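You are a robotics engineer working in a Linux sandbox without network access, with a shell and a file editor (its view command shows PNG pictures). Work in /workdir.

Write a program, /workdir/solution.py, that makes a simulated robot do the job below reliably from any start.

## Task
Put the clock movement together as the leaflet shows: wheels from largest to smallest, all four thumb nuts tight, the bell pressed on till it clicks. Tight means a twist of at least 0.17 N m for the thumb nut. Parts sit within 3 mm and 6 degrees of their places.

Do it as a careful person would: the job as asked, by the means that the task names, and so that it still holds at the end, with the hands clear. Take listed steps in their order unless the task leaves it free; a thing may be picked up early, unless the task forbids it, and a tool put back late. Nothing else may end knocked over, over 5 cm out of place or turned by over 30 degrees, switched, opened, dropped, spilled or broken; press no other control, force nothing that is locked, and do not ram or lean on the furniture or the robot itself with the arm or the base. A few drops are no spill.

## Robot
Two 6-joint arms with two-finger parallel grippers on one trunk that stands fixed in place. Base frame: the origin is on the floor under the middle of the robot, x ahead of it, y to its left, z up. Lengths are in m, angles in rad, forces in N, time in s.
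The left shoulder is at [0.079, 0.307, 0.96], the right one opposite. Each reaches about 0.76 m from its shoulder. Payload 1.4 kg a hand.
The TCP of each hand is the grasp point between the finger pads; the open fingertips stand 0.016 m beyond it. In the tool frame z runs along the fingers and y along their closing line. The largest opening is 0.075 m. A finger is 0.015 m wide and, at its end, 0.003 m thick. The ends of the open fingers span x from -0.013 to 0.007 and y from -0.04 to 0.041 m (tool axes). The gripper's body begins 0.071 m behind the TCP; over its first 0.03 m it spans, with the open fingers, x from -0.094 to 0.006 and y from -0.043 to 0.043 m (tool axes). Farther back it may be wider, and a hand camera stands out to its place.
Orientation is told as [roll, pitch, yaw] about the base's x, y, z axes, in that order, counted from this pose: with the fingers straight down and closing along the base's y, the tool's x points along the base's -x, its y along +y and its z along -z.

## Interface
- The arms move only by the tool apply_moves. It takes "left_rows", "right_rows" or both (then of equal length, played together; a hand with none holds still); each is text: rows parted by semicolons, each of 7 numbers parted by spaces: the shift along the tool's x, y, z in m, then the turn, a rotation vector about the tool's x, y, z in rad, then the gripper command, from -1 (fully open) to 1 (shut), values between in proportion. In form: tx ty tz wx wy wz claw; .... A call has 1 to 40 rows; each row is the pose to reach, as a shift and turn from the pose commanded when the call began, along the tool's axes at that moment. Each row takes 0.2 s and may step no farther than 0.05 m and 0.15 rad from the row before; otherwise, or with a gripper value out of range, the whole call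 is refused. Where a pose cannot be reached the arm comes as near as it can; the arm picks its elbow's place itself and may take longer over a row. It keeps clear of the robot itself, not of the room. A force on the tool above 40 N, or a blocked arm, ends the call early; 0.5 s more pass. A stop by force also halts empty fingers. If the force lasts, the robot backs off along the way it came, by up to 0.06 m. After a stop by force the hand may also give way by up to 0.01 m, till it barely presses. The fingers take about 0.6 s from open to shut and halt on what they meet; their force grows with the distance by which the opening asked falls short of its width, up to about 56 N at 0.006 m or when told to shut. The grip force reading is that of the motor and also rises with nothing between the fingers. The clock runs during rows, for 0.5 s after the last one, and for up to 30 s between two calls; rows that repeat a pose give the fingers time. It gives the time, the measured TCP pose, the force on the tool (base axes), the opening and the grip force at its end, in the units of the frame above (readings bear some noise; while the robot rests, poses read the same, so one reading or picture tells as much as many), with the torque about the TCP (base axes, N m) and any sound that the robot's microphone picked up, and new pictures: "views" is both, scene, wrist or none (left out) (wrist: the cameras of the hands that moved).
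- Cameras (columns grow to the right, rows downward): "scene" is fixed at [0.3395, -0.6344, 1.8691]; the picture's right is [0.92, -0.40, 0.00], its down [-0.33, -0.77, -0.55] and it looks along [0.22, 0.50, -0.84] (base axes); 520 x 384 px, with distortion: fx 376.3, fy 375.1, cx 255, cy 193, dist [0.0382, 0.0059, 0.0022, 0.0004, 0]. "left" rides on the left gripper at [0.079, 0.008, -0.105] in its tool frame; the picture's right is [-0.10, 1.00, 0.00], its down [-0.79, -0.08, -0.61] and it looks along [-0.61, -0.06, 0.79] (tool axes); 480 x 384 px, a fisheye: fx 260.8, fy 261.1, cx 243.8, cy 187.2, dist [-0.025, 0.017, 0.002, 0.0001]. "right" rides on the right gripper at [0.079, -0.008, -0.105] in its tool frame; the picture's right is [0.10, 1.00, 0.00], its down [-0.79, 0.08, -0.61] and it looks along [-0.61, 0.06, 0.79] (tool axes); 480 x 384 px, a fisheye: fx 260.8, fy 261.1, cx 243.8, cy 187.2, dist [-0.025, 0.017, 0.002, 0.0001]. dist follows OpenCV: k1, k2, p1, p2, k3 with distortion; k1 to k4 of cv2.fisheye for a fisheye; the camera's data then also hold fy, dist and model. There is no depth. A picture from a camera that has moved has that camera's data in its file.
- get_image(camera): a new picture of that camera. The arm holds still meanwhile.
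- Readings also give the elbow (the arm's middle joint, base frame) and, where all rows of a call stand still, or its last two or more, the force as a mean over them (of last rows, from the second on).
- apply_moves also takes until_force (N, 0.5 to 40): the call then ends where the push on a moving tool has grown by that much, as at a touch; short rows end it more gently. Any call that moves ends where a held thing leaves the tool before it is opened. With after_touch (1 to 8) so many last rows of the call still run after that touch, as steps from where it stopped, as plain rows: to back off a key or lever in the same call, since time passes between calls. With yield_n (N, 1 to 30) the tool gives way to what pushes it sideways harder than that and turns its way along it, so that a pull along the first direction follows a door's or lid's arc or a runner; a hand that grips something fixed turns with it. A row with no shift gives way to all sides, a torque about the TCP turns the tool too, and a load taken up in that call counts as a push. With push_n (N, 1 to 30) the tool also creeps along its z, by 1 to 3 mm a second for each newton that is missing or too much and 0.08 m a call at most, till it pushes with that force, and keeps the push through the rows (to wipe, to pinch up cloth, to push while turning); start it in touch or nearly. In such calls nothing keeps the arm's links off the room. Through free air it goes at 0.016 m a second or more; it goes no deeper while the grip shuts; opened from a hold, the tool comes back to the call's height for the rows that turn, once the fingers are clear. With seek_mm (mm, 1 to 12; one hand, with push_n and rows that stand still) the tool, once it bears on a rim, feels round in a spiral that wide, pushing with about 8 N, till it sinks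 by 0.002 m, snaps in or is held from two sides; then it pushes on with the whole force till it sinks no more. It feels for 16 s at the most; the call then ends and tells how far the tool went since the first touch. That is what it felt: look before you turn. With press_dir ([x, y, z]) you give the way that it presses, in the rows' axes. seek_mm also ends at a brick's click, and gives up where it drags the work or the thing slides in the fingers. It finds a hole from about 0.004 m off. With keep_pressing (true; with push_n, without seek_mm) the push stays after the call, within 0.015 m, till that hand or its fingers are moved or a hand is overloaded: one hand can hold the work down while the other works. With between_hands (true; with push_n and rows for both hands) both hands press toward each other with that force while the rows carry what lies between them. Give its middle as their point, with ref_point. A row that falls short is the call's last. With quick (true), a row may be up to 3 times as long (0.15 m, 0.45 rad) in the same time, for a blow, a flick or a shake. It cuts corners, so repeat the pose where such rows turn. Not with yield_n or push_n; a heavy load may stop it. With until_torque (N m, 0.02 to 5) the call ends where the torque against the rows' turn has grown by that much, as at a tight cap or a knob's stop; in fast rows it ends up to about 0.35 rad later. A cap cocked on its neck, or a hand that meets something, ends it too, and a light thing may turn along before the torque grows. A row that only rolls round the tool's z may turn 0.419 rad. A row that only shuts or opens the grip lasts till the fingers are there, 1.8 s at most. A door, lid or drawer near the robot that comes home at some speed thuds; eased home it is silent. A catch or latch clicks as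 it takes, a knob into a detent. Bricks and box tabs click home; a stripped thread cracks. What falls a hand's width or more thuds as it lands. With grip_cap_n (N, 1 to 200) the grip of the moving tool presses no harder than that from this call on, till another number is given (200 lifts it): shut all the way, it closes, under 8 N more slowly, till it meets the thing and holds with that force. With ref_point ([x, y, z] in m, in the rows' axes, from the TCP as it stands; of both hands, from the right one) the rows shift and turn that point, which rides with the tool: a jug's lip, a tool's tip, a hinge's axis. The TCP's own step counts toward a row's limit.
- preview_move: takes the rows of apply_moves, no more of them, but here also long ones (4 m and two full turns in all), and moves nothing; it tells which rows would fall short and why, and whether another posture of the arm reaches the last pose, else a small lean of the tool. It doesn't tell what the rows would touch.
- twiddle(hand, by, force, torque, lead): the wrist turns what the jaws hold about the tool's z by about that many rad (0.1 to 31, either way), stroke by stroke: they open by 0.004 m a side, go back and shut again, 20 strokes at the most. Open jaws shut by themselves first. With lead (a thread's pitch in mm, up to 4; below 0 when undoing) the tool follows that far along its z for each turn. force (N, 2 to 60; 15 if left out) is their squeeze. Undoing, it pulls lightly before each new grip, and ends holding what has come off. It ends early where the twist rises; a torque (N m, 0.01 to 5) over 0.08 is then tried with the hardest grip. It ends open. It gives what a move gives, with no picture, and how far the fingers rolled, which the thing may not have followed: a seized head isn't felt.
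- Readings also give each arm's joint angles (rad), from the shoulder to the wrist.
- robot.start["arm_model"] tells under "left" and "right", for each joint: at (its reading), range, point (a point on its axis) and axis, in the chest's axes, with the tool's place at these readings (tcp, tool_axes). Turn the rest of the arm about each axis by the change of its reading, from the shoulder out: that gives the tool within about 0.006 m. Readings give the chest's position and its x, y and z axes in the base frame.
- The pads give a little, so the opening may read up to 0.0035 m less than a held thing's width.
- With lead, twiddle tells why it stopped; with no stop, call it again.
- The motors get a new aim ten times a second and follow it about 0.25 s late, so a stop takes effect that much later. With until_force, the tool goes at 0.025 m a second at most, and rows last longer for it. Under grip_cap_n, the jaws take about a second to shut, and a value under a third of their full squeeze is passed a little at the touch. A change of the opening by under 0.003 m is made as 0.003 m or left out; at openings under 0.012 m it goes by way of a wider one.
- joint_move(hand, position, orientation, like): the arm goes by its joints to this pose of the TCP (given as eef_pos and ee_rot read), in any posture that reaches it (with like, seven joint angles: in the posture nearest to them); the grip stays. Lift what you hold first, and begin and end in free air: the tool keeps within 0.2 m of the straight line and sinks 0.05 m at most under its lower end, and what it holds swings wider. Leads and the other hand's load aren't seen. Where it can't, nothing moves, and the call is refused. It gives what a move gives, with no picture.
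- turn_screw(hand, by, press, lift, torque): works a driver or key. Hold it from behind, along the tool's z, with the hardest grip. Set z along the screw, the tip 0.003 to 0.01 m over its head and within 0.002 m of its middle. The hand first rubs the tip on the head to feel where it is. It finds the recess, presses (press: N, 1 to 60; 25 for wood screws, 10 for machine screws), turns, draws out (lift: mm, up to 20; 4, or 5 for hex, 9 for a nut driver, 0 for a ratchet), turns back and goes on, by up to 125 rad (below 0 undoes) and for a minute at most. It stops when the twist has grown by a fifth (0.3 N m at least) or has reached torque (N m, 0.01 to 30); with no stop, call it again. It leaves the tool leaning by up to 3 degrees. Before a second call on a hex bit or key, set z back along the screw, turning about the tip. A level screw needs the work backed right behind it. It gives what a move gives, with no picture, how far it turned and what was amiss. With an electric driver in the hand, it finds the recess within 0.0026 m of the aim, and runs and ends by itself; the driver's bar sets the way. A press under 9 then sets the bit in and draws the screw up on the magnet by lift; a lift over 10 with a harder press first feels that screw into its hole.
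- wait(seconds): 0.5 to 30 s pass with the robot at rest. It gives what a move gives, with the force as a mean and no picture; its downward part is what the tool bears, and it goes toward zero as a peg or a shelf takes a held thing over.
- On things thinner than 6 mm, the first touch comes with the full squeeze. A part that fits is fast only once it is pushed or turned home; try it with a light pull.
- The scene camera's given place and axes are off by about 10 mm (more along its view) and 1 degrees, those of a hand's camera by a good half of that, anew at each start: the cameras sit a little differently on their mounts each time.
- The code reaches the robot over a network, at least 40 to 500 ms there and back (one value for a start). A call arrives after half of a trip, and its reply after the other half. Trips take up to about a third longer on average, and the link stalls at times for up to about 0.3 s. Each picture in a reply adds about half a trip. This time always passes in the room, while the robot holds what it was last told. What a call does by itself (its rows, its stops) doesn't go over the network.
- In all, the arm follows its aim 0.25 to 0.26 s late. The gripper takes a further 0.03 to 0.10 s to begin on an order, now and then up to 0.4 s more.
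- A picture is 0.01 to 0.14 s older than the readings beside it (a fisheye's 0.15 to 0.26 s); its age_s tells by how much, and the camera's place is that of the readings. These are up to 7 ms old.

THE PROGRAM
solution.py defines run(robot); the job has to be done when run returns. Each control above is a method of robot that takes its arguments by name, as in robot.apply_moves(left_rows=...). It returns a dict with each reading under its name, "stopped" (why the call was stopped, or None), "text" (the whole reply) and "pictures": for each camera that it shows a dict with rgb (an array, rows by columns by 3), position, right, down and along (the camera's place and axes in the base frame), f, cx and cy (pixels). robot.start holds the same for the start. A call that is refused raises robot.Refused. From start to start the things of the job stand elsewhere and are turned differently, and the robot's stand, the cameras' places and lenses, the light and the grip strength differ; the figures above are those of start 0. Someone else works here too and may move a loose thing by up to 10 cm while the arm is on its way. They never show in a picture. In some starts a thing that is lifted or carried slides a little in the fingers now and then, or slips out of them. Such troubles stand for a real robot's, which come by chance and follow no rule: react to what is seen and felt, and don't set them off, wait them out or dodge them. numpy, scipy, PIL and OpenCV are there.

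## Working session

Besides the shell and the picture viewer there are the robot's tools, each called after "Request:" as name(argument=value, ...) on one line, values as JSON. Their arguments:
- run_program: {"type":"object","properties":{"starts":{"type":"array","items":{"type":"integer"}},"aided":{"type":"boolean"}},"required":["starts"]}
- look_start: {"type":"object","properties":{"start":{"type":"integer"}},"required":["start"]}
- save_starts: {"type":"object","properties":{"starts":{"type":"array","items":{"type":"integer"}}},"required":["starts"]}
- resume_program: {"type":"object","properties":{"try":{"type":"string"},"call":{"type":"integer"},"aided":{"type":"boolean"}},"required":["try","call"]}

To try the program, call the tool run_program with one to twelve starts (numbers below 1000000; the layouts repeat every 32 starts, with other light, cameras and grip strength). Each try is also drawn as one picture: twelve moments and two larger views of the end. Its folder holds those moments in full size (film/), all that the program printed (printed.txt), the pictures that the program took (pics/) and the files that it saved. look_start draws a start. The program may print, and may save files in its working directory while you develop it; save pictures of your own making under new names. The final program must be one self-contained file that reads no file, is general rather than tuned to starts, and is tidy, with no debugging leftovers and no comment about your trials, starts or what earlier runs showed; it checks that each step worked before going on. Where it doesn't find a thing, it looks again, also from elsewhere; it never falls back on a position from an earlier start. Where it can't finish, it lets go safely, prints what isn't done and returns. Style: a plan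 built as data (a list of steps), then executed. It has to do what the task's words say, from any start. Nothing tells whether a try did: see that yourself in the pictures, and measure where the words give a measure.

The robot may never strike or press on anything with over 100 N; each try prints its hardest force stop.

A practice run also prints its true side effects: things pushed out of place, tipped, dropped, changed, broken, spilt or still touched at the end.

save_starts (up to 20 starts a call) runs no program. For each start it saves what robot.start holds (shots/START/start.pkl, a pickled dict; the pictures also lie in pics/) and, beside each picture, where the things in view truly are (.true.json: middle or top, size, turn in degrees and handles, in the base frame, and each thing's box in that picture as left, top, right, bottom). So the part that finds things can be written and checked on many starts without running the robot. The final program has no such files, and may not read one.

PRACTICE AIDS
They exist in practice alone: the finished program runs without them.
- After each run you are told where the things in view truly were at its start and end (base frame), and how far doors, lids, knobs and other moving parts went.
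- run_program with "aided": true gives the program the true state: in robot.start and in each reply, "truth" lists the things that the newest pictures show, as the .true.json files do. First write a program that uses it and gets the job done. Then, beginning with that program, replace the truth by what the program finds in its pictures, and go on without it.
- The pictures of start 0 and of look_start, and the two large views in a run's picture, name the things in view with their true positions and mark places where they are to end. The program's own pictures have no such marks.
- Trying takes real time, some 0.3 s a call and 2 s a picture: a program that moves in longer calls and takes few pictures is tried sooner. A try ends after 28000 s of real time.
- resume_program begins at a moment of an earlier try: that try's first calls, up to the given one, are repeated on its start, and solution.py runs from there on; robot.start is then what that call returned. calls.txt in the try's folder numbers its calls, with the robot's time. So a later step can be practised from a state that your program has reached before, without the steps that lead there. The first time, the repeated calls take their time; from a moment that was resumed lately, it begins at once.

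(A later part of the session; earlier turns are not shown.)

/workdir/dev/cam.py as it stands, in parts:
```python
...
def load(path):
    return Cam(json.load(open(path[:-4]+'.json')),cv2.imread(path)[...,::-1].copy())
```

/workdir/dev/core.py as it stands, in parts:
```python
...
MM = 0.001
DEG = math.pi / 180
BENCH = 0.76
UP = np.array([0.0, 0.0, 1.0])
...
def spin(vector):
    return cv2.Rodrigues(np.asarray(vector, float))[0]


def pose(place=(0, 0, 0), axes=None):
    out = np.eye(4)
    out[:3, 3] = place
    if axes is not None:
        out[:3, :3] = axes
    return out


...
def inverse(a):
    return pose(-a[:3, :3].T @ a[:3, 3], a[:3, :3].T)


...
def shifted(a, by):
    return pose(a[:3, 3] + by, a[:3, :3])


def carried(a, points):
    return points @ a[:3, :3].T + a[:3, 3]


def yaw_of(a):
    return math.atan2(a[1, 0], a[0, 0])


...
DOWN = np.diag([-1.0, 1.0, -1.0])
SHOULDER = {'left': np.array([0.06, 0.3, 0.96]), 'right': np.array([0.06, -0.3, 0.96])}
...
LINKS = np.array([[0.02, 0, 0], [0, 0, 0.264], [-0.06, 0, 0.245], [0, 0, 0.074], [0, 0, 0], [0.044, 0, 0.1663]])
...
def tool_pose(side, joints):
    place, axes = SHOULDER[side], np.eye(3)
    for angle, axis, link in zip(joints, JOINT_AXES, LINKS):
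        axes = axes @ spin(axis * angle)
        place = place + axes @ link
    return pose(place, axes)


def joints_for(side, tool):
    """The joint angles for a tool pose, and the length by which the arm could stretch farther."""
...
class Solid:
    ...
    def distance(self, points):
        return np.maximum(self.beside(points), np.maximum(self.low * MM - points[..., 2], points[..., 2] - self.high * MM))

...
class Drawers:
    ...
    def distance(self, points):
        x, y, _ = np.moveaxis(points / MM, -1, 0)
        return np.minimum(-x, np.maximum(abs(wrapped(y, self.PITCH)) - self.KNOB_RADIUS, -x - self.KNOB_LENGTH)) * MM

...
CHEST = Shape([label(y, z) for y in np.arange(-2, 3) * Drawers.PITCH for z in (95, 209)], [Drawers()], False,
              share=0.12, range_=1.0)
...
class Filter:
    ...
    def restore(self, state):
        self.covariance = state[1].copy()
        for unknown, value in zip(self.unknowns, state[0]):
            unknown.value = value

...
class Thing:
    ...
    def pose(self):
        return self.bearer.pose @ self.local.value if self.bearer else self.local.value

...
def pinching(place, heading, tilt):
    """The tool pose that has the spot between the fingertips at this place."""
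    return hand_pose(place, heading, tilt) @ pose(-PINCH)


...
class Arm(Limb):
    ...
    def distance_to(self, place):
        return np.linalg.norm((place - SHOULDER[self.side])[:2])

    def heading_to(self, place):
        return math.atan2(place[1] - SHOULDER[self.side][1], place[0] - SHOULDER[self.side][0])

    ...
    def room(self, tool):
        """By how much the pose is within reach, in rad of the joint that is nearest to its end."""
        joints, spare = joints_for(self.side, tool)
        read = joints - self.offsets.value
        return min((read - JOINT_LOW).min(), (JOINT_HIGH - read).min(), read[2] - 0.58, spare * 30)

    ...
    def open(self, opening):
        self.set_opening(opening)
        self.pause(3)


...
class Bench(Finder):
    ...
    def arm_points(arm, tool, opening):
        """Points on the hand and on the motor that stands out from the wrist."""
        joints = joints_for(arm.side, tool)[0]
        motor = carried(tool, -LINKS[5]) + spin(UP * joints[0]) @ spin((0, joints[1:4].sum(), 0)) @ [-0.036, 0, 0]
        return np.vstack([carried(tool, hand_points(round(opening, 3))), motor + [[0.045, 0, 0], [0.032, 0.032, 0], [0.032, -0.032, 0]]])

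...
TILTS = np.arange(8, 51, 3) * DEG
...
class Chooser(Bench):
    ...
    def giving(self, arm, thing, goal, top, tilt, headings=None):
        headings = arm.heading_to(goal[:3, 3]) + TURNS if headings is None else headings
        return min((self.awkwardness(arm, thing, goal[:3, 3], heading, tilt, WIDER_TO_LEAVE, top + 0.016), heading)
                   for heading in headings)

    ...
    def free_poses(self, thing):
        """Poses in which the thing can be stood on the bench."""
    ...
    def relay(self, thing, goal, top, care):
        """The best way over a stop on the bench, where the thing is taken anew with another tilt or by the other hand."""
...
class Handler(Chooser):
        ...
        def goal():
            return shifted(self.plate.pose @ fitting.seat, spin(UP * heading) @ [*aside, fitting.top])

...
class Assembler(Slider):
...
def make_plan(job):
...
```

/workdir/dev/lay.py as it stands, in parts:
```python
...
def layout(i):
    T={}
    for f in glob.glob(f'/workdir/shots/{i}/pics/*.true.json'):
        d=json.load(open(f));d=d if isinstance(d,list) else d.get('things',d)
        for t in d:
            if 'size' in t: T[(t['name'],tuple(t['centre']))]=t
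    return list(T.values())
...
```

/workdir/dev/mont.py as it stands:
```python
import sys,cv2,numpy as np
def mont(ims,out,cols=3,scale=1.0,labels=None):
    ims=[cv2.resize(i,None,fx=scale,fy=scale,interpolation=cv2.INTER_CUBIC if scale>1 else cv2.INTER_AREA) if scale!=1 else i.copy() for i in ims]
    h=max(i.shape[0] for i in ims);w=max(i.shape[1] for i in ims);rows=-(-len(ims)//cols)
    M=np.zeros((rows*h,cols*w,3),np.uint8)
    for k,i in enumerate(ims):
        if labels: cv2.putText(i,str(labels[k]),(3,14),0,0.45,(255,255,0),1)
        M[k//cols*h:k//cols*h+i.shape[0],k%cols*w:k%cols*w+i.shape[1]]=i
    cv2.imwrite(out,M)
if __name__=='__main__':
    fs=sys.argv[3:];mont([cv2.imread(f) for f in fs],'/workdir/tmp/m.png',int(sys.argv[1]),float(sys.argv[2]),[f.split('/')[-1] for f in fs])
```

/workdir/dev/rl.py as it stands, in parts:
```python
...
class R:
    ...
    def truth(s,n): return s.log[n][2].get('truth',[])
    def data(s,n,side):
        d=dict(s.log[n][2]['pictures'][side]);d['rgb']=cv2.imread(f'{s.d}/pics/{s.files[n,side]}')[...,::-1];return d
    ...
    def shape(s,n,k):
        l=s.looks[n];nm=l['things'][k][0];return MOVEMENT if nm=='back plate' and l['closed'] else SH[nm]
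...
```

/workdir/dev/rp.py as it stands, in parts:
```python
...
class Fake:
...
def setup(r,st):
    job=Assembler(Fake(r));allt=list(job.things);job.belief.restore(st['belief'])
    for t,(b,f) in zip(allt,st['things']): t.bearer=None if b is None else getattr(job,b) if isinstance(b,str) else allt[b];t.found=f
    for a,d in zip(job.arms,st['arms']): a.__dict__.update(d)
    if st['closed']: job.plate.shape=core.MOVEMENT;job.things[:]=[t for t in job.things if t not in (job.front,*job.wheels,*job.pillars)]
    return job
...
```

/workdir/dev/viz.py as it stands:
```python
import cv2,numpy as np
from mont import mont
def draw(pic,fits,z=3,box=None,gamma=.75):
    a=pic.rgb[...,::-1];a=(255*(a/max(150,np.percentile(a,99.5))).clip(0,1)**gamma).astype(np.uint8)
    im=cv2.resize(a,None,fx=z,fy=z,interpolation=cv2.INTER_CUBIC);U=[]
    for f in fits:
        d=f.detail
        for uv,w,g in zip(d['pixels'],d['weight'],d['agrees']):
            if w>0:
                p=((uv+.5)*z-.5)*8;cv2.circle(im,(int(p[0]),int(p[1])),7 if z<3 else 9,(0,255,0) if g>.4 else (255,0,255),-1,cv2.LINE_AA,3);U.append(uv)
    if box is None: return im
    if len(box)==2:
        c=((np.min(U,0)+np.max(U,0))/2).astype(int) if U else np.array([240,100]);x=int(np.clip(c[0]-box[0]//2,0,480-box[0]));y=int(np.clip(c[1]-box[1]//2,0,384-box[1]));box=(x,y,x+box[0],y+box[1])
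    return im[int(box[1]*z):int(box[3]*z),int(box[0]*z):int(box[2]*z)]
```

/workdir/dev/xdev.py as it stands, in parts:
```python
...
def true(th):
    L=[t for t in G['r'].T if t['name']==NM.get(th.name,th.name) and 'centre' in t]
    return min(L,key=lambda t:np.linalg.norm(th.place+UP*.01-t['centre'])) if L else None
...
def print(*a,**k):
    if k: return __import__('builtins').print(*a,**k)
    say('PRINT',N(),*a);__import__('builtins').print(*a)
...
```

View /workdir/runs/020_start101/film.png

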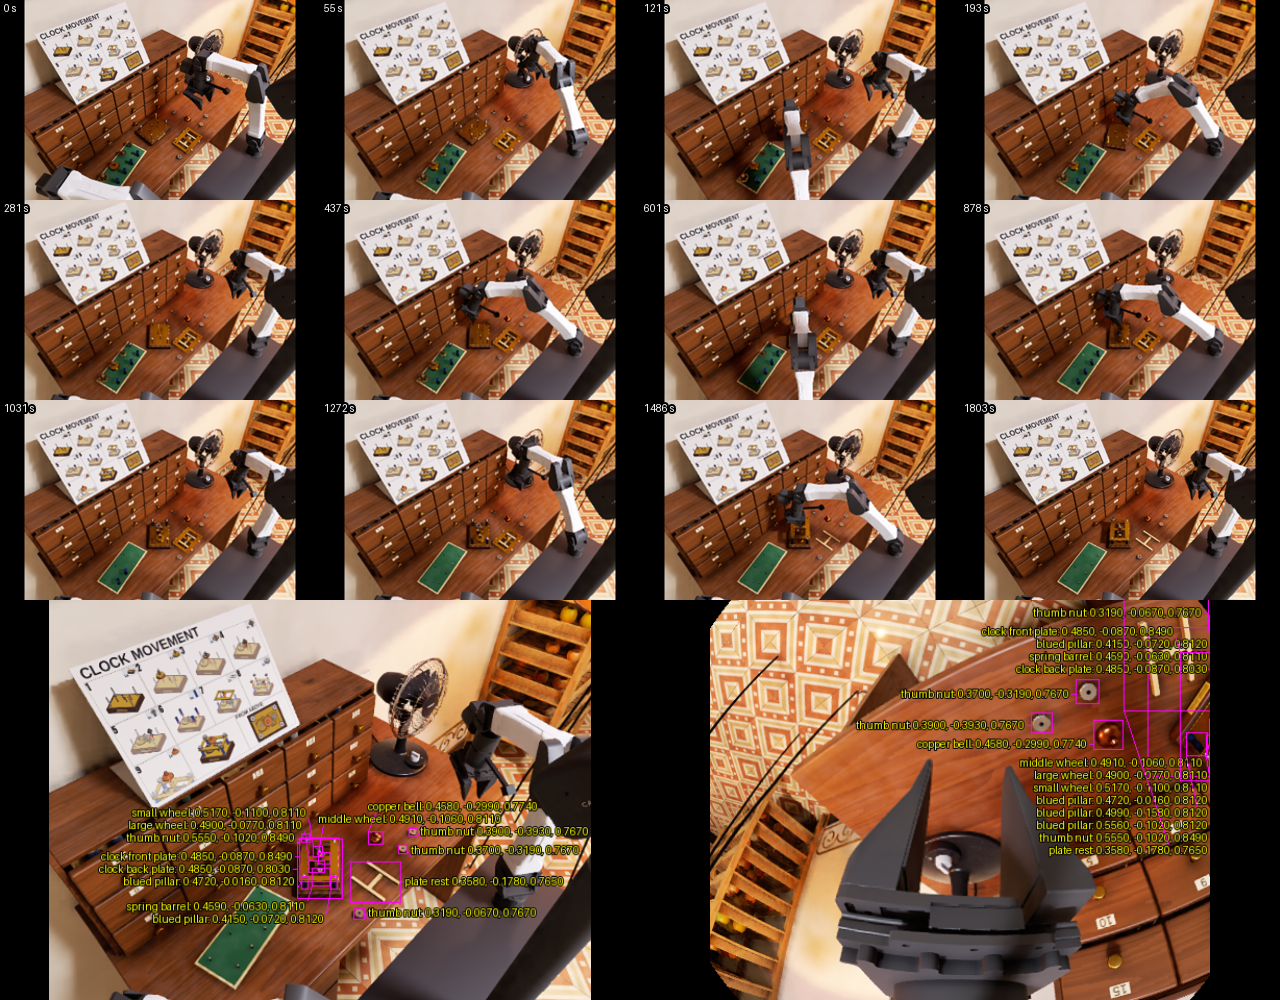

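```bash
cd /workdir/dev; cat > s32.py <<'E'
from rl import *
import sys
def show(run,ns,side):
    r=R(run);print(run)
    for n in ns:
        c,k,o=r.log[n];m=max(x for x in r.looks if x<=n and r.looks[x]['side']==side);l=r.looks[m]
        axes=Rotation.from_euler('xyz',o[side+'_ee_rot']).as_matrix()@DOWN;j=joints_for(side,pose(o[side+'_eef_pos'],axes))[0]
        tool=tool_pose(side,j+l['offsets']);ch=inverse(l['things'][0][1])
        class A: pass
        A.side=side;pts=carried(ch,Bench.arm_points(A,tool,o[side+'_opening']));d=CHEST.distance(pts);wr=carried(ch,carried(tool,-LINKS[5]))
        print(' ',n,c[:5],len(k.get(side+'_rows','').split(';')),'j',np.round(j,2).tolist(),'wrist',wr/MM,'near',pts[d.argmin()]/MM,'%.0f'%(d.min()/MM),'#',d.argmin()-len(pts),'F',o[side+'_contact_force'],(o.get('stopped') or '')[10:75])
if __name__=='__main__':
    show('020_start101',range(676,687),'right');show('020_start96',range(375,381),'right')
    r=R('020_start125');ns=[n for n,x in enumerate(r.log) if 'blocked' in str(x[2].get('stopped'))];show('020_start125',[m for n in ns for m in (n-1,n)],'left')
E
python s32.py; python - <<'E'
import pickle
L=pickle.load(open('/workdir/runs/020_start101/log.pkl','rb'))
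print(L[679][2].keys())
names={}
for c,k,o in L:
    for t in o.get('truth',[]):
        if 'leaflet' in t['name'] or 'sewing' in t['name'] or 'chest' in t['name']: names[t['name']]=t
for k,v in list(names.items())[:14]: print({a:b for a,b in v.items() if a in('name','centre','size','yaw','handle','handles','foot_top_z')})
E
```

```text
020_start101
  676 apply 18 j [0.35, 0.88, 0.7, 1.27, -0.33, -0.99] wrist [ -98.3 -102.9  338. ] near [-45.3 -27.3 268. ] 18 # -151 F [-7.0, -2.2, -1.1] 
  677 apply 12 j [0.35, 0.95, 0.69, 1.2, -0.35, -1.0] wrist [-86.6 -99.6 313.9] near [-33.6 -21.8 246.3] 7 # -151 F [-1.1, 0.4, 1.9] 
  678 apply 12 j [0.35, 0.91, 0.82, 1.05, -0.35, -1.0] wrist [ -87.3 -100.3  306.1] near [-29.8 -21.  244. ] 5 # -151 F [-5.0, -1.3, 3.3] 
  679 apply 11 j [0.35, 0.88, 0.84, 1.03, -0.35, -1.01] wrist [ -89.7 -100.4  309.8] near [-31.6 -20.8 248.8] 5 # -151 F [1.2, 0.1, 0.9]  row 11 (right hand): the arm was blocked (forearm on something o
  680 apply 1 j [0.35, 0.88, 0.85, 1.02, -0.34, -1.01] wrist [-90.  -99.9 309.9] near [-31.9 -20.3 249. ] 5 # -151 F [-0.1, -0.4, 0.6] 
  681 apply 3 j [0.35, 0.88, 0.84, 1.03, -0.34, -1.01] wrist [-89.9 -99.9 309.8] near [-31.8 -20.3 248.9] 5 # -151 F [0.3, 0.4, 0.9] 
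  682 apply 3 j [0.35, 0.89, 0.75, 1.1, -0.35, -1.01] wrist [ -89.4 -100.4  330.1] near [-30.4 -20.4 270.5] 4 # -151 F [-5.9, -2.0, -2.5] 
  683 joint 1 j [0.35, 0.9, 0.75, 1.1, -0.35, -1.01] wrist [ -89.2 -100.1  328.7] near [-30.5 -20.1 268.7] 4 # -151 F [-4.5, -1.0, -0.7] 
  684 apply 5 j [0.33, 0.9, 0.71, 1.22, -0.39, -1.01] wrist [ -92.7 -110.8  334.4] near [-14.3 -98.6 342. ] 14 # -3 F [-7.4, -2.2, -1.8] 
  685 apply 12 j [0.33, 0.91, 0.72, 1.19, -0.39, -1.0] wrist [ -88.5 -109.1  325.1] near [-10.2 -96.9 333. ] 10 # -3 F [2.1, 0.9, 0.9]  row 3 (right hand): the arm was blocked; the commanded pose is n
  686 apply 1 j [0.33, 0.91, 0.72, 1.19, -0.39, -1.0] wrist [ -88.6 -109.1  325. ] near [-10.3 -96.9 332.9] 10 # -3 F [1.4, -0.1, 0.5] 
020_start96
  375 apply 11 j [0.25, 1.07, 0.98, 0.41, 0.15, 0.17] wrist [-141.9    4.2  203.8] near [-44.4 -19.6 155.5] 17 # -149 F [0.9, 0.5, 2.6] 
  376 apply 10 j [0.25, 1.08, 0.98, 0.41, 0.15, 0.17] wrist [-142.     4.3  202.1] near [-44.4 -19.2 153.8] 17 # -149 F [-1.7, 0.1, 7.0] 
  377 apply 10 j [0.25, 1.09, 0.97, 0.42, 0.15, 0.17] wrist [-141.1    4.4  201.5] near [-43.8 -19.3 152.8] 17 # -149 F [-2.7, 0.3, 9.2] 
  378 apply 10 j [0.25, 1.1, 0.94, 0.46, 0.14, 0.17] wrist [-139.8    4.5  203.9] near [-43.2 -18.8 153.7] 16 # -149 F [1.4, 0.7, 2.9]  row 10 (right hand): the arm was blocked (hand on something outs
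  379 apply 1 j [0.25, 1.1, 0.94, 0.45, 0.14, 0.17] wrist [-140.     4.5  203.9] near [-43.2 -18.7 153.8] 16 # -149 F [0.3, -0.5, 2.8] 
  380 apply 3 j [0.25, 1.1, 0.94, 0.45, 0.14, 0.17] wrist [-140.     4.5  203.9] near [-43.2 -18.7 153.8] 16 # -149 F [0.1, -0.1, 3.0] 
020_start125
  610 apply 7 j [-0.19, 1.13, 0.45, 1.08, -0.05, -0.18] wrist [-87.  276.2 291.3] near [ -3.4 317.1 222.3] 3 # -139 F [-12.7, 2.0, -4.3] 
  611 apply 7 j [-0.19, 1.18, 0.43, 1.04, -0.05, -0.18] wrist [-80.  275.2 273.8] near [  4.6 316.5 206.2] -5 # -139 F [4.1, -0.2, 0.1]  row 7 (left hand): the arm was blocked; the commanded pose is no
  729 apply 7 j [-0.18, 1.17, 0.35, 1.06, -0.05, -0.18] wrist [-80.2 277.  300.2] near [  9.6 316.2 238.3] -10 # -139 F [-4.6, 0.9, -0.7] 
  730 apply 7 j [-0.18, 1.18, 0.44, 1.07, -0.05, -0.18] wrist [-80.9 276.6 273.3] near [  2.4 317.4 203.8] -2 # -139 F [3.1, 0.0, 0.2]  row 7 (left hand): the arm was blocked; the commanded pose is no
dict_keys(['stopped', 'time', 'left_eef_pos', 'left_ee_rot', 'left_contact_force', 'left_ft_torque', 'left_opening', 'left_grasp_force', 'left_joint angles', 'left_elbow', 'right_eef_pos', 'right_ee_rot', 'right_contact_force', 'right_ft_torque', 'right_opening', 'right_grasp_force', 'right_joint angles', 'right_elbow', "right joints allow a turn about the tool's z of", 'the right forearm leant on something, up to 31 N', 'chest position', 'chest axes', 'hardest press of base, trunk or arm so far', 'stops so far', 'stopped in row 11 (right hand)', 'truth', 'pictures'])
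{'name': 'sewing drawer number six', 'centre': [0.698, 0.329, 0.93], 'handles': [[0.618, 0.329, 0.925]]}
{'name': 'sewing drawer number eight', 'centre': [0.698, -0.03, 0.93], 'handles': [[0.618, -0.03, 0.925]]}
{'name': 'sewing drawer number ten', 'centre': [0.698, -0.388, 0.93], 'handles': [[0.618, -0.388, 0.925]]}
{'name': 'sewing drawer number three', 'centre': [0.698, -0.03, 0.815], 'handles': [[0.618, -0.03, 0.81]]}
{'name': 'sewing drawer number seven', 'centre': [0.698, 0.149, 0.93], 'handles': [[0.618, 0.149, 0.925]]}
{'name': 'sewing drawer number nine', 'centre': [0.698, -0.209, 0.93], 'handles': [[0.618, -0.209, 0.925]]}
{'name': 'sewing drawer number four', 'centre': [0.698, -0.209, 0.815], 'handles': [[0.618, -0.209, 0.81]]}
```

```bash
cd /workdir/dev; python - <<'E'
import pickle,os,re,collections
seen=collections.Counter()
for run in sorted(d for d in os.listdir('../runs') if d[:3] in('019','020')):
    L=pickle.load(open(f'../runs/{run}/log.pkl','rb'));out=[];last=None
    for n,(c,k,o) in enumerate(L):
        for key in o:
            seen[re.sub(r'[\d.]+','#',key)]+=1
            if 'leant' in key: out.append('%d:%s'%(n,key.replace('leant on something, up to ','').replace('the ','')))
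        h=o.get('hardest press of base, trunk or arm so far')
        if h is not None and h!=last: out.append('%d:H=%s'%(n,h));last=h
    print(run,out)
for k,v in seen.items():
    if not k.startswith(('left_','right_')): print(v,k)
E
```

```text
019_start65 ['20:right forearm 6 N', '21:right forearm 5 N']
019_start84 []
019_start87 []
020_start101 ['20:right forearm 5 N', '21:right forearm 6 N', '483:right forearm 17 N', '484:right forearm 5 N', '677:right forearm 13 N', '678:right forearm 28 N', '679:right forearm 31 N', '679:H=31 N', '685:right forearm 11 N', '735:right forearm 10 N', '736:right forearm 20 N', '737:right forearm 24 N', '743:right forearm 24 N', '744:right forearm 18 N', '745:right forearm 25 N', '746:right forearm 10 N', '747:right forearm 9 N', '748:right forearm 8 N', '751:right forearm 13 N', '757:right forearm 11 N', '758:right forearm 18 N']
020_start104 []
020_start105 []
020_start106 []
020_start114 []
020_start116 []
020_start119 []
020_start123 []
020_start124 []
020_start125 ['612:left forearm 6 N', '613:left forearm 7 N']
020_start96 []
020_start99 []
12732 stopped
11785 time
11785 chest position
11785 chest axes
12732 truth
12732 pictures
15 arm_model
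947 taken
6843 left joints allow a turn about the tool's z of
4751 right joints allow a turn about the tool's z of
22 the right forearm leant on something, up to # N
28 stopped in row # (left hand)
7 heard
19 stopped in row # (right hand)
79 hardest press of base, trunk or arm so far
770 stops so far
2 the left forearm leant on something, up to # N
```

```bash
cd /workdir/dev; cat viz.py | head -30; cat mont.py; sed -n '/STEP 12/,/PRINT/p' ../runs/020_start96/log.txt | cut -c1-150; python - <<'E'
from rl import *
r=R('020_start96')
ims=[r.data(n,'right')['rgb'][...,::-1] for n in (374,377,386)]
r2=R('020_start101');ims.append(r2.data(20,'right')['rgb'][...,::-1])
cv2.imwrite('../tmp/m.png',np.vstack([np.hstack(ims[:2]),np.hstack(ims[2:])]))
for n in (18,19,20,21): o=r2.log[n][2];print(o['right_eef_pos'],o['right_ee_rot'],o['right_elbow'])
for n in (20,): print([ (t['name'],t['centre'],t.get('size')) for t in r2.truth(n) if 'fan' in t['name']])
E
```

```text
import cv2,numpy as np
from mont import mont
def draw(pic,fits,z=3,box=None,gamma=.75):
    a=pic.rgb[...,::-1];a=(255*(a/max(150,np.percentile(a,99.5))).clip(0,1)**gamma).astype(np.uint8)
    im=cv2.resize(a,None,fx=z,fy=z,interpolation=cv2.INTER_CUBIC);U=[]
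    for f in fits:
        d=f.detail
        for uv,w,g in zip(d['pixels'],d['weight'],d['agrees']):
            if w>0:
                p=((uv+.5)*z-.5)*8;cv2.circle(im,(int(p[0]),int(p[1])),7 if z<3 else 9,(0,255,0) if g>.4 else (255,0,255),-1,cv2.LINE_AA,3);U.append(uv)
    if box is None: return im
    if len(box)==2:
        c=((np.min(U,0)+np.max(U,0))/2).astype(int) if U else np.array([240,100]);x=int(np.clip(c[0]-box[0]//2,0,480-box[0]));y=int(np.clip(c[1]-box[1]//2,0,384-box[1]));box=(x,y,x+box[0],y+box[1])
    return im[int(box[1]*z):int(box[3]*z),int(box[0]*z):int(box[2]*z)]
import sys,cv2,numpy as np
def mont(ims,out,cols=3,scale=1.0,labels=None):
    ims=[cv2.resize(i,None,fx=scale,fy=scale,interpolation=cv2.INTER_CUBIC if scale>1 else cv2.INTER_AREA) if scale!=1 else i.copy() for i in ims]
    h=max(i.shape[0] for i in ims);w=max(i.shape[1] for i in ims);rows=-(-len(ims)//cols)
    M=np.zeros((rows*h,cols*w,3),np.uint8)
    for k,i in enumerate(ims):
        if labels: cv2.putText(i,str(labels[k]),(3,14),0,0.45,(255,255,0),1)
        M[k//cols*h:k//cols*h+i.shape[0],k%cols*w:k%cols*w+i.shape[1]]=i
    cv2.imwrite(out,M)
if __name__=='__main__':
    fs=sys.argv[3:];mont([cv2.imread(f) for f in fs],'/workdir/tmp/m.png',int(sys.argv[1]),float(sys.argv[2]),[f.split('/')[-1] for f in fs])
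STEP 12 372 t902 real1511 screw thumb nut 1 tight
  PICK 372 thumb nut right t35 take2 give-25 c9.1 [ 655.6 -174.1  758.5]
    look 373 r tnn:89 bb:52- play [-0.3  0.1 -0.1] 
    look 374 r tnn:68 tnn:68 play [-1.   0.  -0.5] 
    look 375 r tnn:69 tnn:65 play [-0.6 -0.3 -1. ] 
    look 376 r tnn:66 tnn:65 play [-0.9 -0.1 -1.5] 
    look 377 r tnn:65 tnn:63 play [-0.5  0.2 -1.2] 
  !! 378 apply_moves stopped in row 10 (right hand): the arm was blocked (hand on something outside); the commanded pose is now the measured one None
PRINT 378 Trouble with "screw thumb nut 1 tight": the right arm was stopped (stopped in row 10 (right hand): the arm was blocked (hand on something ou
[0.4744, -0.3503, 0.9359] [0.007, -0.187, -0.148] [0.2221, -0.3199, 1.181]
[0.3642, -0.4368, 0.9312] [0.004, -0.126, -0.448] [0.149, -0.3399, 1.2119]
[0.4705, -0.522, 0.9454] [0.008, -0.218, -0.527] [0.244, -0.4002, 1.1441]
[0.2711, -0.4605, 0.978] [0.003, -0.202, -0.647] [0.0659, -0.305, 1.2241]
[('desk fan vanes', [0.608, -0.65, 1.026], None)]
```

View /workdir/tmp/m.png

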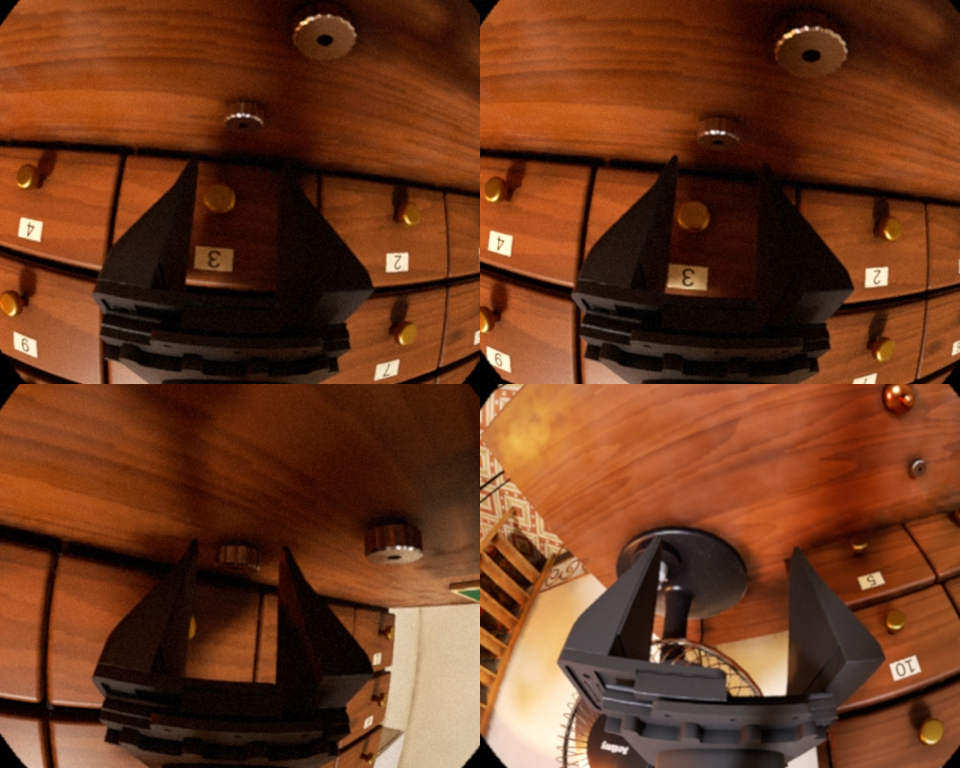

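```bash
cd /workdir/dev; cat lay.py; python - <<'E'
from rl import *
import os
for run in sorted(d for d in os.listdir('../runs') if d[:3] in('019','020')):
    r=R(run);H={};F={}
    for c,k,o in r.log:
        for t in o.get('truth',[]):
            if t['name'].startswith('sewing drawer'): H[t['name'].split()[-1]]=t['handles'][0]
            if 'fan' in t['name']: F[t['name'][9:14]]=t['centre']
    st=r.states[1][1];vals=st['belief'][0];ch=vals[0];pl=vals[3]
    P=[t for c,k,o in r.log[:21] for t in o.get('truth',[]) if t['name']=='clock back plate'][0]
    h=H.get('eight',H.get('three'))
    # handle relative to the plate, true and estimated
    print(run[4:],'h8',h,'chest',ch[:2,3]/MM,'yaw %.1f'%(yaw_of(ch)/DEG),'front-handle rel plate %.0f'%((ch[0,3]-pl[0,3])/MM-(h[0]-P['centre'][0])/MM),'dy %.0f'%((ch[1,3]-pl[1,3])/MM-(h[1]-P['centre'][1])/MM),F,sorted({v[2] for v in H.values()}))
E
```

```text
import pickle,json,glob
from core import *
def layout(i):
    T={}
    for f in glob.glob(f'/workdir/shots/{i}/pics/*.true.json'):
        d=json.load(open(f));d=d if isinstance(d,list) else d.get('things',d)
        for t in d:
            if 'size' in t: T[(t['name'],tuple(t['centre']))]=t
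    return list(T.values())
if __name__=='__main__':
    W=270;M=np.full((4*300,8*W,3),255,np.uint8)
    for i in range(32):
        im=M[i//8*300:i//8*300+300,i%8*W:i%8*W+W];P=lambda x,y:(int((x-.22)*1000*.27*1.0+60),int((.52-y)*1000*.27))
        P=lambda x,y:(int((x-.1)*280+20),int((.5-y)*280))
        for s in SHOULDER.values():
            for r,c in ((.52,(200,230,200)),(.605,(200,200,240))): cv2.circle(im,P(*s[:2]),int(r*280),c,1)
        for t in layout(i):
            c=np.array(t['centre'][:2]);h=np.array(t['size'][:2])/2;R=spin(UP*t['yaw']*DEG)[:2,:2];col={'clock back plate':(0,100,200),'clock front plate':(0,190,220),'plate rest':(150,150,150),'thumb nut':(0,0,0),'copper bell':(0,0,255),'blued pillar':(255,0,0)}.get(t['name'],(0,150,0))
            cv2.polylines(im,[np.array([P(*(c+R@(h*k))) for k in ([1,1],[1,-1],[-1,-1],[-1,1])])],True,col,1)
        cv2.putText(im,str(i),(3,14),0,.5,(0,0,0),1);cv2.rectangle(im,(0,0),(W-1,299),(0,0,0),1)
    cv2.imwrite('../tmp/m.png',M)
start65 h8 [0.618, -0.03, 0.925] chest [621.8 -38.5] yaw -0.9 front-handle rel plate 17 dy -3 {'vanes': [0.604, -0.65, 1.025]} [0.81, 0.925]
start84 h8 [0.718, -0.08, 0.925] chest [722.5 -98.5] yaw -1.7 front-handle rel plate 19 dy -2 {} [0.81, 0.925]
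start87 h8 [0.618, -0.08, 0.925] chest [632.9 -72. ] yaw 0.3 front-handle rel plate 20 dy 3 {'speed': [0.575, -0.7, 0.807]} [0.925]
start101 h8 [0.618, -0.03, 0.925] chest [617.1 -35.9] yaw -0.6 front-handle rel plate 22 dy -1 {'vanes': [0.609, -0.65, 1.027], 'speed': [0.576, -0.649, 0.807]} [0.81, 0.925]
start104 h8 [0.668, -0.03, 0.925] chest [669.  -16.3] yaw 1.5 front-handle rel plate 20 dy 6 {'speed': [0.625, -0.65, 0.807]} [0.81, 0.925, 1.04]
start105 h8 [0.718, 0.02, 0.925] chest [726.6   9.8] yaw -1.1 front-handle rel plate 19 dy -2 {'speed': [0.675, -0.6, 0.807]} [0.81, 0.925]Traceback (most recent call last):
  File "<stdin>", line 13, in <module>
TypeError: 'NoneType' object is not subscriptable
```

```bash
cd /workdir/dev; python - <<'E'
from rl import *
import os,glob,json
for run in sorted(d for d in os.listdir('../runs') if d[:3] in('020',))[3:]:
    r=R(run);H={}
    for c,k,o in r.log:
        for t in o.get('truth',[]):
            if t['name'].startswith('sewing drawer'): H[t['name'].split()[-1]]=t['handles'][0]
    vals=r.states[1][1]['belief'][0];ch=vals[0];pl=vals[3]
    P=[t for c,k,o in r.log[:21] for t in o.get('truth',[]) if t['name']=='clock back plate'][0]
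    h=list(H.values())[0]
    print(run[4:],h[0],'%.0f'%((ch[0,3]-pl[0,3])/MM-(h[0]-P['centre'][0])/MM),end=' | ')
print()
for i in range(32):
    F={};H={}
    for f in glob.glob(f'/workdir/shots/{i}/pics/*.true.json'):
        d=json.load(open(f));d=d if isinstance(d,list) else d.get('things',d)
        for t in d:
            if 'fan' in t['name']: F[t['name'][9:14]]=t['centre']
            if t['name'].startswith('sewing drawer'): H[t['name'].split()[-1]]=t['handles'][0]
    from lay import layout
    far=min(layout(i),key=lambda t:t['centre'][1])
    print(i,F,{k:v[:2] for k,v in list(H.items())[:1]},far['centre'][:2],end=' ;; ' if i%2==0 else '\n')
E
```

```text
Traceback (most recent call last):
  File "<stdin>", line 10, in <module>
IndexError: list index out of range
```

```bash
cd /workdir/dev; python - <<'E'
from rl import *
import os,glob,json
from lay import layout
for run in sorted(d for d in os.listdir('../runs') if d[:3] in('020',))[3:]:
    r=R(run);H={}
    for c,k,o in r.log:
        for t in o.get('truth',[]):
            if t['name'].startswith('sewing drawer'): H[t['name'].split()[-1]]=t['handles'][0]
    vals=r.states[1][1]['belief'][0];ch=vals[0];pl=vals[3]
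    P=[t for c,k,o in r.log[:21] for t in o.get('truth',[]) if t['name']=='clock back plate'][0]
    if H: h=list(H.values())[0];print(run[4:],h[0],'%.0f'%((ch[0,3]-pl[0,3])/MM-(h[0]-P['centre'][0])/MM),end=' | ')
print()
for i in range(32):
    F={};H={}
    for f in glob.glob(f'/workdir/shots/{i}/pics/*.true.json'):
        d=json.load(open(f));d=d if isinstance(d,list) else d.get('things',d)
        for t in d:
            if 'fan' in t['name']: F[t['name'][9:14]]=t['centre'][:2]
            if t['name'].startswith('sewing drawer'): H[t['name'].split()[-1]]=t['handles'][0]
    far=min(layout(i),key=lambda t:t['centre'][1])
    print(i,F,{k:v[:2] for k,v in list(H.items())[:1]},far['centre'][:2],end=' ;; ' if i%2==0 else '\n')
E
```

```text
start114 0.618 21 | start116 0.718 19 | start119 0.618 19 | start123 0.668 19 | start125 0.668 22 | start96 0.718 18 | start99 0.718 19 | 
0 {} {} [0.643, -0.503] ;; 1 {} {} [0.468, -0.416]
2 {} {} [0.527, -0.545] ;; 3 {} {} [0.525, -0.305]
4 {} {} [0.334, -0.522] ;; 5 {} {} [0.39, -0.393]
6 {} {} [0.327, -0.387] ;; 7 {} {} [0.408, -0.577]
8 {} {} [0.577, -0.394] ;; 9 {} {} [0.479, -0.339]
10 {} {} [0.541, -0.482] ;; 11 {} {} [0.316, -0.439]
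12 {} {} [0.416, -0.393] ;; 13 {} {} [0.411, -0.509]
14 {} {} [0.426, -0.445] ;; 15 {} {} [0.476, -0.346]
16 {} {} [0.466, -0.552] ;; 17 {} {} [0.548, -0.461]
18 {} {} [0.401, -0.393] ;; 19 {} {} [0.331, -0.475]
20 {} {} [0.475, -0.409] ;; 21 {'vanes': [0.653, -0.6]} {} [0.385, -0.354]
22 {} {} [0.535, -0.335] ;; 23 {} {} [0.348, -0.421]
24 {} {} [0.445, -0.492] ;; 25 {} {} [0.494, -0.29]
26 {} {} [0.486, -0.433] ;; 27 {} {} [0.513, -0.528]
28 {} {} [0.421, -0.394] ;; 29 {} {} [0.388, -0.357]
30 {} {} [0.429, -0.51] ;; 31 {} {} [0.37, -0.507]
```

```bash
cd /workdir/dev; python - <<'E'
from rl import *
import os
for run in sorted(d for d in os.listdir('../runs') if d[:3] in('019','020')):
    r=R(run);rows=[];last={}
    for n,(c,k,o) in enumerate(r.log):
        if n in r.looks: last[r.looks[n]['side']]=r.looks[n]
        for side in SHOULDER:
            if side+'_rows' not in k or side not in last: continue
            l=last[side];axes=Rotation.from_euler('xyz',o[side+'_ee_rot']).as_matrix()@DOWN;j=joints_for(side,pose(o[side+'_eef_pos'],axes))[0]+l['offsets']
            tool=tool_pose(side,j);ch=inverse(l['things'][0][1]);wr=carried(tool,-LINKS[5]);Rw=spin(UP*j[0])@spin((0,j[1:4].sum(),0))
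            m=carried(ch,wr+Rw@[-.036,0,0])/MM;j4=carried(ch,wr-Rw@LINKS[3])/MM
            f=[key.split('up to ')[1] for key in o if 'leant' in key]
            if f or m[0]>-62: rows.append((n,side[0],m,j4,j[1:4].sum()/DEG,j[0]/DEG,f))
    free=sorted([x for x in rows if not x[-1]],key=lambda x:-x[2][0])[:3]
    for x in [x for x in rows if x[-1]][:9]+free: print(run[4:],x[0],x[1],'motor',x[2].round(),'j4',x[3].round(),'pitch %.0f swing %.0f'%x[4:6],x[6])
E
```

```text
start101 483 r motor [-101. -505.  356.] j4 [-140. -485.  425.] pitch 173 swing -28 ['17 N']
start101 484 r motor [-313. -454.  390.] j4 [-347. -428.  460.] pitch 175 swing -38 ['5 N']
start101 677 r motor [-53. -88. 321.] j4 [-100. -104.  387.] pitch 169 swing 19 ['13 N']
start101 678 r motor [-55. -88. 316.] j4 [-106. -107.  377.] pitch 165 swing 19 ['28 N']
start101 679 r motor [-57. -89. 320.] j4 [-109. -107.  381.] pitch 164 swing 19 ['31 N']
start101 685 r motor [-55. -98. 333.] j4 [-103. -114.  397.] pitch 168 swing 18 ['11 N']
start101 735 r motor [-57. -89. 320.] j4 [-106. -107.  384.] pitch 166 swing 19 ['10 N']
start101 736 r motor [-56. -89. 316.] j4 [-108. -108.  377.] pitch 164 swing 19 ['20 N']
start101 737 r motor [-57. -89. 319.] j4 [-109. -108.  380.] pitch 164 swing 19 ['24 N']
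start101 686 r motor [-55. -98. 333.] j4 [-104. -114.  397.] pitch 168 swing 18 []
start101 687 r motor [-55. -98. 333.] j4 [-104. -114.  397.] pitch 168 swing 18 []
start101 740 r motor [-56. -88. 345.] j4 [-108. -107.  406.] pitch 164 swing 19 []
start125 612 l motor [-48. 269. 292.] j4 [-110.  281.  345.] pitch 156 swing -10 ['6 N']
start125 613 l motor [-80. 275. 351.] j4 [-142.  287.  403.] pitch 156 swing -10 ['7 N']
start125 611 l motor [-48. 269. 288.] j4 [-109.  281.  342.] pitch 157 swing -10 []
start125 731 l motor [-48. 270. 291.] j4 [-109.  282.  345.] pitch 157 swing -10 []
start125 730 l motor [-48. 270. 287.] j4 [-109.  282.  342.] pitch 158 swing -10 []
```

```bash
cd /workdir/dev; cat > s33.py <<'E'
from rp import *
def state(run,k,which=0):
    r=R(run);st=[s for j,s in r.states if j==k][which];job=setup(r,st);allt=None
    return r,st,job
def setup2(run,k):
    r=R(run);st=[s for j,s in r.states if j==k][0];job=Assembler(Fake(r));allt=list(job.things);plan=make_plan(job);job.belief.restore(st['belief'])
    for t,(b,f) in zip(allt,st['things']): t.bearer=None if b is None else getattr(job,b) if isinstance(b,str) else allt[b];t.found=f
    for a,d in zip(job.arms,st['arms']): a.__dict__.update(d)
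    for f,(j,seat) in zip(plan[1].details[0],st['fit']): f.thing=allt[j];f.seat=seat
    if st['closed']: job.plate.shape=core.MOVEMENT;job.things[:]=[t for t in job.things if t not in (job.front,*job.wheels,*job.pillars)]
    return r,job,plan
def why(job,arm,th,place,wider,rise):
    for tilt in np.arange(8,57,6)*DEG:
        s=''
        for turn in np.arange(-40,41,20)*DEG:
            tool=pinching(place+UP*th.pinch,arm.heading_to(place)+turn,tilt);rm=min(arm.room(tool),arm.room(shifted(tool,UP*rise)))
            pts=job.arm_points(arm,tool,th.width+wider);G={'bench':pts[:,2].min()-BENCH+.003}
            for t in job.things:
                if t.known and t is not th:
                    near=pts[pts[:,2]<BENCH+.13] if t is not job.chest else pts
                    G[t.name]=min(G.get(t.name,9),t.shape.distance(carried(inverse(t.pose),near)).min()-.006*(t is job.chest))
            m=min(G,key=G.get);s+='  %5.2f %3.0f%-6s'%(rm,G[m]/MM,m[:6])
        if ' 0.' in s or '-0.0' in s: print('   t%2.0f'%(tilt/DEG),s)
if __name__=='__main__':
  for run,k in (('020_start124',12),('020_start106',12),('020_start105',15)):
    r,job,plan=setup2(run,k);f=plan[k].details[0];th=f.thing;goal=job.plate.pose@f.seat
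    print(run,th.place/MM,'goal',goal[:3,3]/MM,'chest',job.chest.place/MM,'offs',job.right.offsets.value/DEG,'d %.0f'%(job.right.distance_to(th.place)/MM))
    why(job,job.right,th,th.place,.02,.036)
    for a in job.arms: print('  goal',a.side,'%.0f'%(a.distance_to(goal[:3,3])/MM),[int(t/DEG+.5) for t in TILTS if job.giving(a,th,goal,f.top,t)[0]<math.inf])
    print('  free',len(job.free_poses(th)),job.relay(th,goal,f.top,f.care)[0])
E
python s33.py; grep -v "^    look" ../runs/020_start105/log.txt | grep "STEP 1[2-5]\|PICK.*nut\|stock\|PRINT\|SETD" | cut -c1-160 | head -22
```

```text
020_start124 [579.1 302.7 760. ] goal [527.1  60.9 841.3] chest [737.1 -18.4 759.6] offs [ 0.3  1.7 -2.8  0.8 -1.5 -1.7] d 795
  goal left 525 [17, 20, 23, 26, 29, 32, 35, 38, 41, 44, 47, 50]
  goal right 590 [32, 35, 38, 41, 44, 47, 50]
  free 305 inf
020_start106 [566.2 130.8 759.5] goal [584.3 -41.6 842.2] chest [784.  -76.  760.4] offs [ 0.3  0.5 -0.8  1.1  0.9 -1.1] d 665
   t44   -0.69  -4board   -0.09  -4board    0.12 -10back p  -0.09 -11back p  -0.69 -11back p
   t50   -0.33  -4board    0.30  -6back p   0.42 -12back p   0.30 -12back p  -0.33 -13back p
   t56    0.10 -16bench    0.51 -16bench    0.61 -16bench    0.51 -16bench    0.10 -16bench 
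  goal left 626 [38, 41, 44, 47, 50]
  goal right 584 [29, 32, 35, 38, 41, 44, 47, 50]
  free 367 inf
020_start105 [543.7 308.4 760. ] goal [396.5  90.8 842.4] chest [726.6   9.  758.8] offs [-2.  -0.2  1.   2.8 -1.5  4.6] d 777
  goal left 396 [8, 11, 14, 17, 20, 23, 26, 29, 32, 35, 38, 41, 44, 47, 50]
  goal right 516 [17, 20, 23, 26, 29, 32, 35, 38, 41, 44, 47, 50]
  free 379 inf
  stock 20 cc[727  10] bb[489 330] prr[ 449 -140] bpl[584  74] fpp[ 449 -141] tnn[ 576 -164] tnn[ 644 -245] tnn[669 -68] tnn[546 311] bb[ 462 -344]
STEP 12 416 t1041 real1760 screw thumb nut 1 tight
  PICK 416 thumb nut right t41 take21 give-2 c6.8 [668.6 -69.8 759.7]
  SETDOWN 423 [ 536.  -314.1  760. ]
  PICK 435 thumb nut right t14 take-2 give33 c5.2 [ 541.9 -313.5  760.3]
PRINT 497 Trouble with "screw thumb nut 1 tight": the fingers did not get round the thumb nut
STEP 13 575 t1582 real2653 screw thumb nut 2 tight
  PICK 575 thumb nut right t26 take5 give53 c3.8 [ 640.3 -245.4  759.9]
  SETDOWN 583 [416.2 166.8 760. ]
  PICK 593 thumb nut left t8 take-20 give-26 c3.0 [419.  171.3 760.2]
STEP 14 718 t2061 real3489 screw thumb nut 3 tight
  PICK 718 thumb nut right t14 take15 give38 c5.2 [ 574.7 -164.4  760.6]
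PRINT 723 Trouble with "screw thumb nut 3 tight": the thumb nut is not where it was
  stock 730 cc[726   9] bb[487 330] prr[ 445 -142] bpl[441  31] tnn[ 624 -147] tnn[544 308] bb[ 462 -343]
  PICK 730 thumb nut right t26 take15 give5 c2.5 [ 623.8 -146.6  760.1]
  SETDOWN 737 [ 461.5 -268.3  760. ]
  PICK 747 thumb nut right t8 take5 give38 c3.0 [ 470.6 -267.2  760.3]
STEP 15 909 t2632 real4677 screw thumb nut 4 tight
PRINT 909 Trouble with "screw thumb nut 4 tight": no hand can take the thumb nut to its place
PRINT 913 Trouble with "screw thumb nut 4 tight": no hand can take the thumb nut to its place
PRINT 917 Trouble with "screw thumb nut 4 tight": no hand can take the thumb nut to its place
PRINT 921 Trouble with "screw thumb nut 4 tight": no hand can take the thumb nut to its place
```

```bash
cd /workdir; ls; wc -l src/*; ls runs | tail -30
```

```text
__pycache__
dev
pics
runs
shots
solution.py
src
src_019
src_020
start0
tmp
  124 src/10_math.py
  237 src/20_shapes.py
  185 src/30_vision.py
  162 src/40_belief.py
   80 src/45_sight.py
  182 src/50_arm.py
  117 src/55_find.py
  141 src/60_bench.py
  107 src/65_stance.py
  277 src/70_handle.py
  138 src/75_slide.py
  209 src/78_assemble.py
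   59 src/80_plan.py
 2018 total
017_start15
017_start19
017_start2
017_start20
017_start26
017_start29
017_start3
017_start6
017_start7
018_start32
018_start34
018_start35
018_start42
018_start51
018_start52
019_start65
019_start84
019_start87
020_start101
020_start104
020_start105
020_start106
020_start114
020_start116
020_start119
020_start123
020_start124
020_start125
020_start96
020_start99
```

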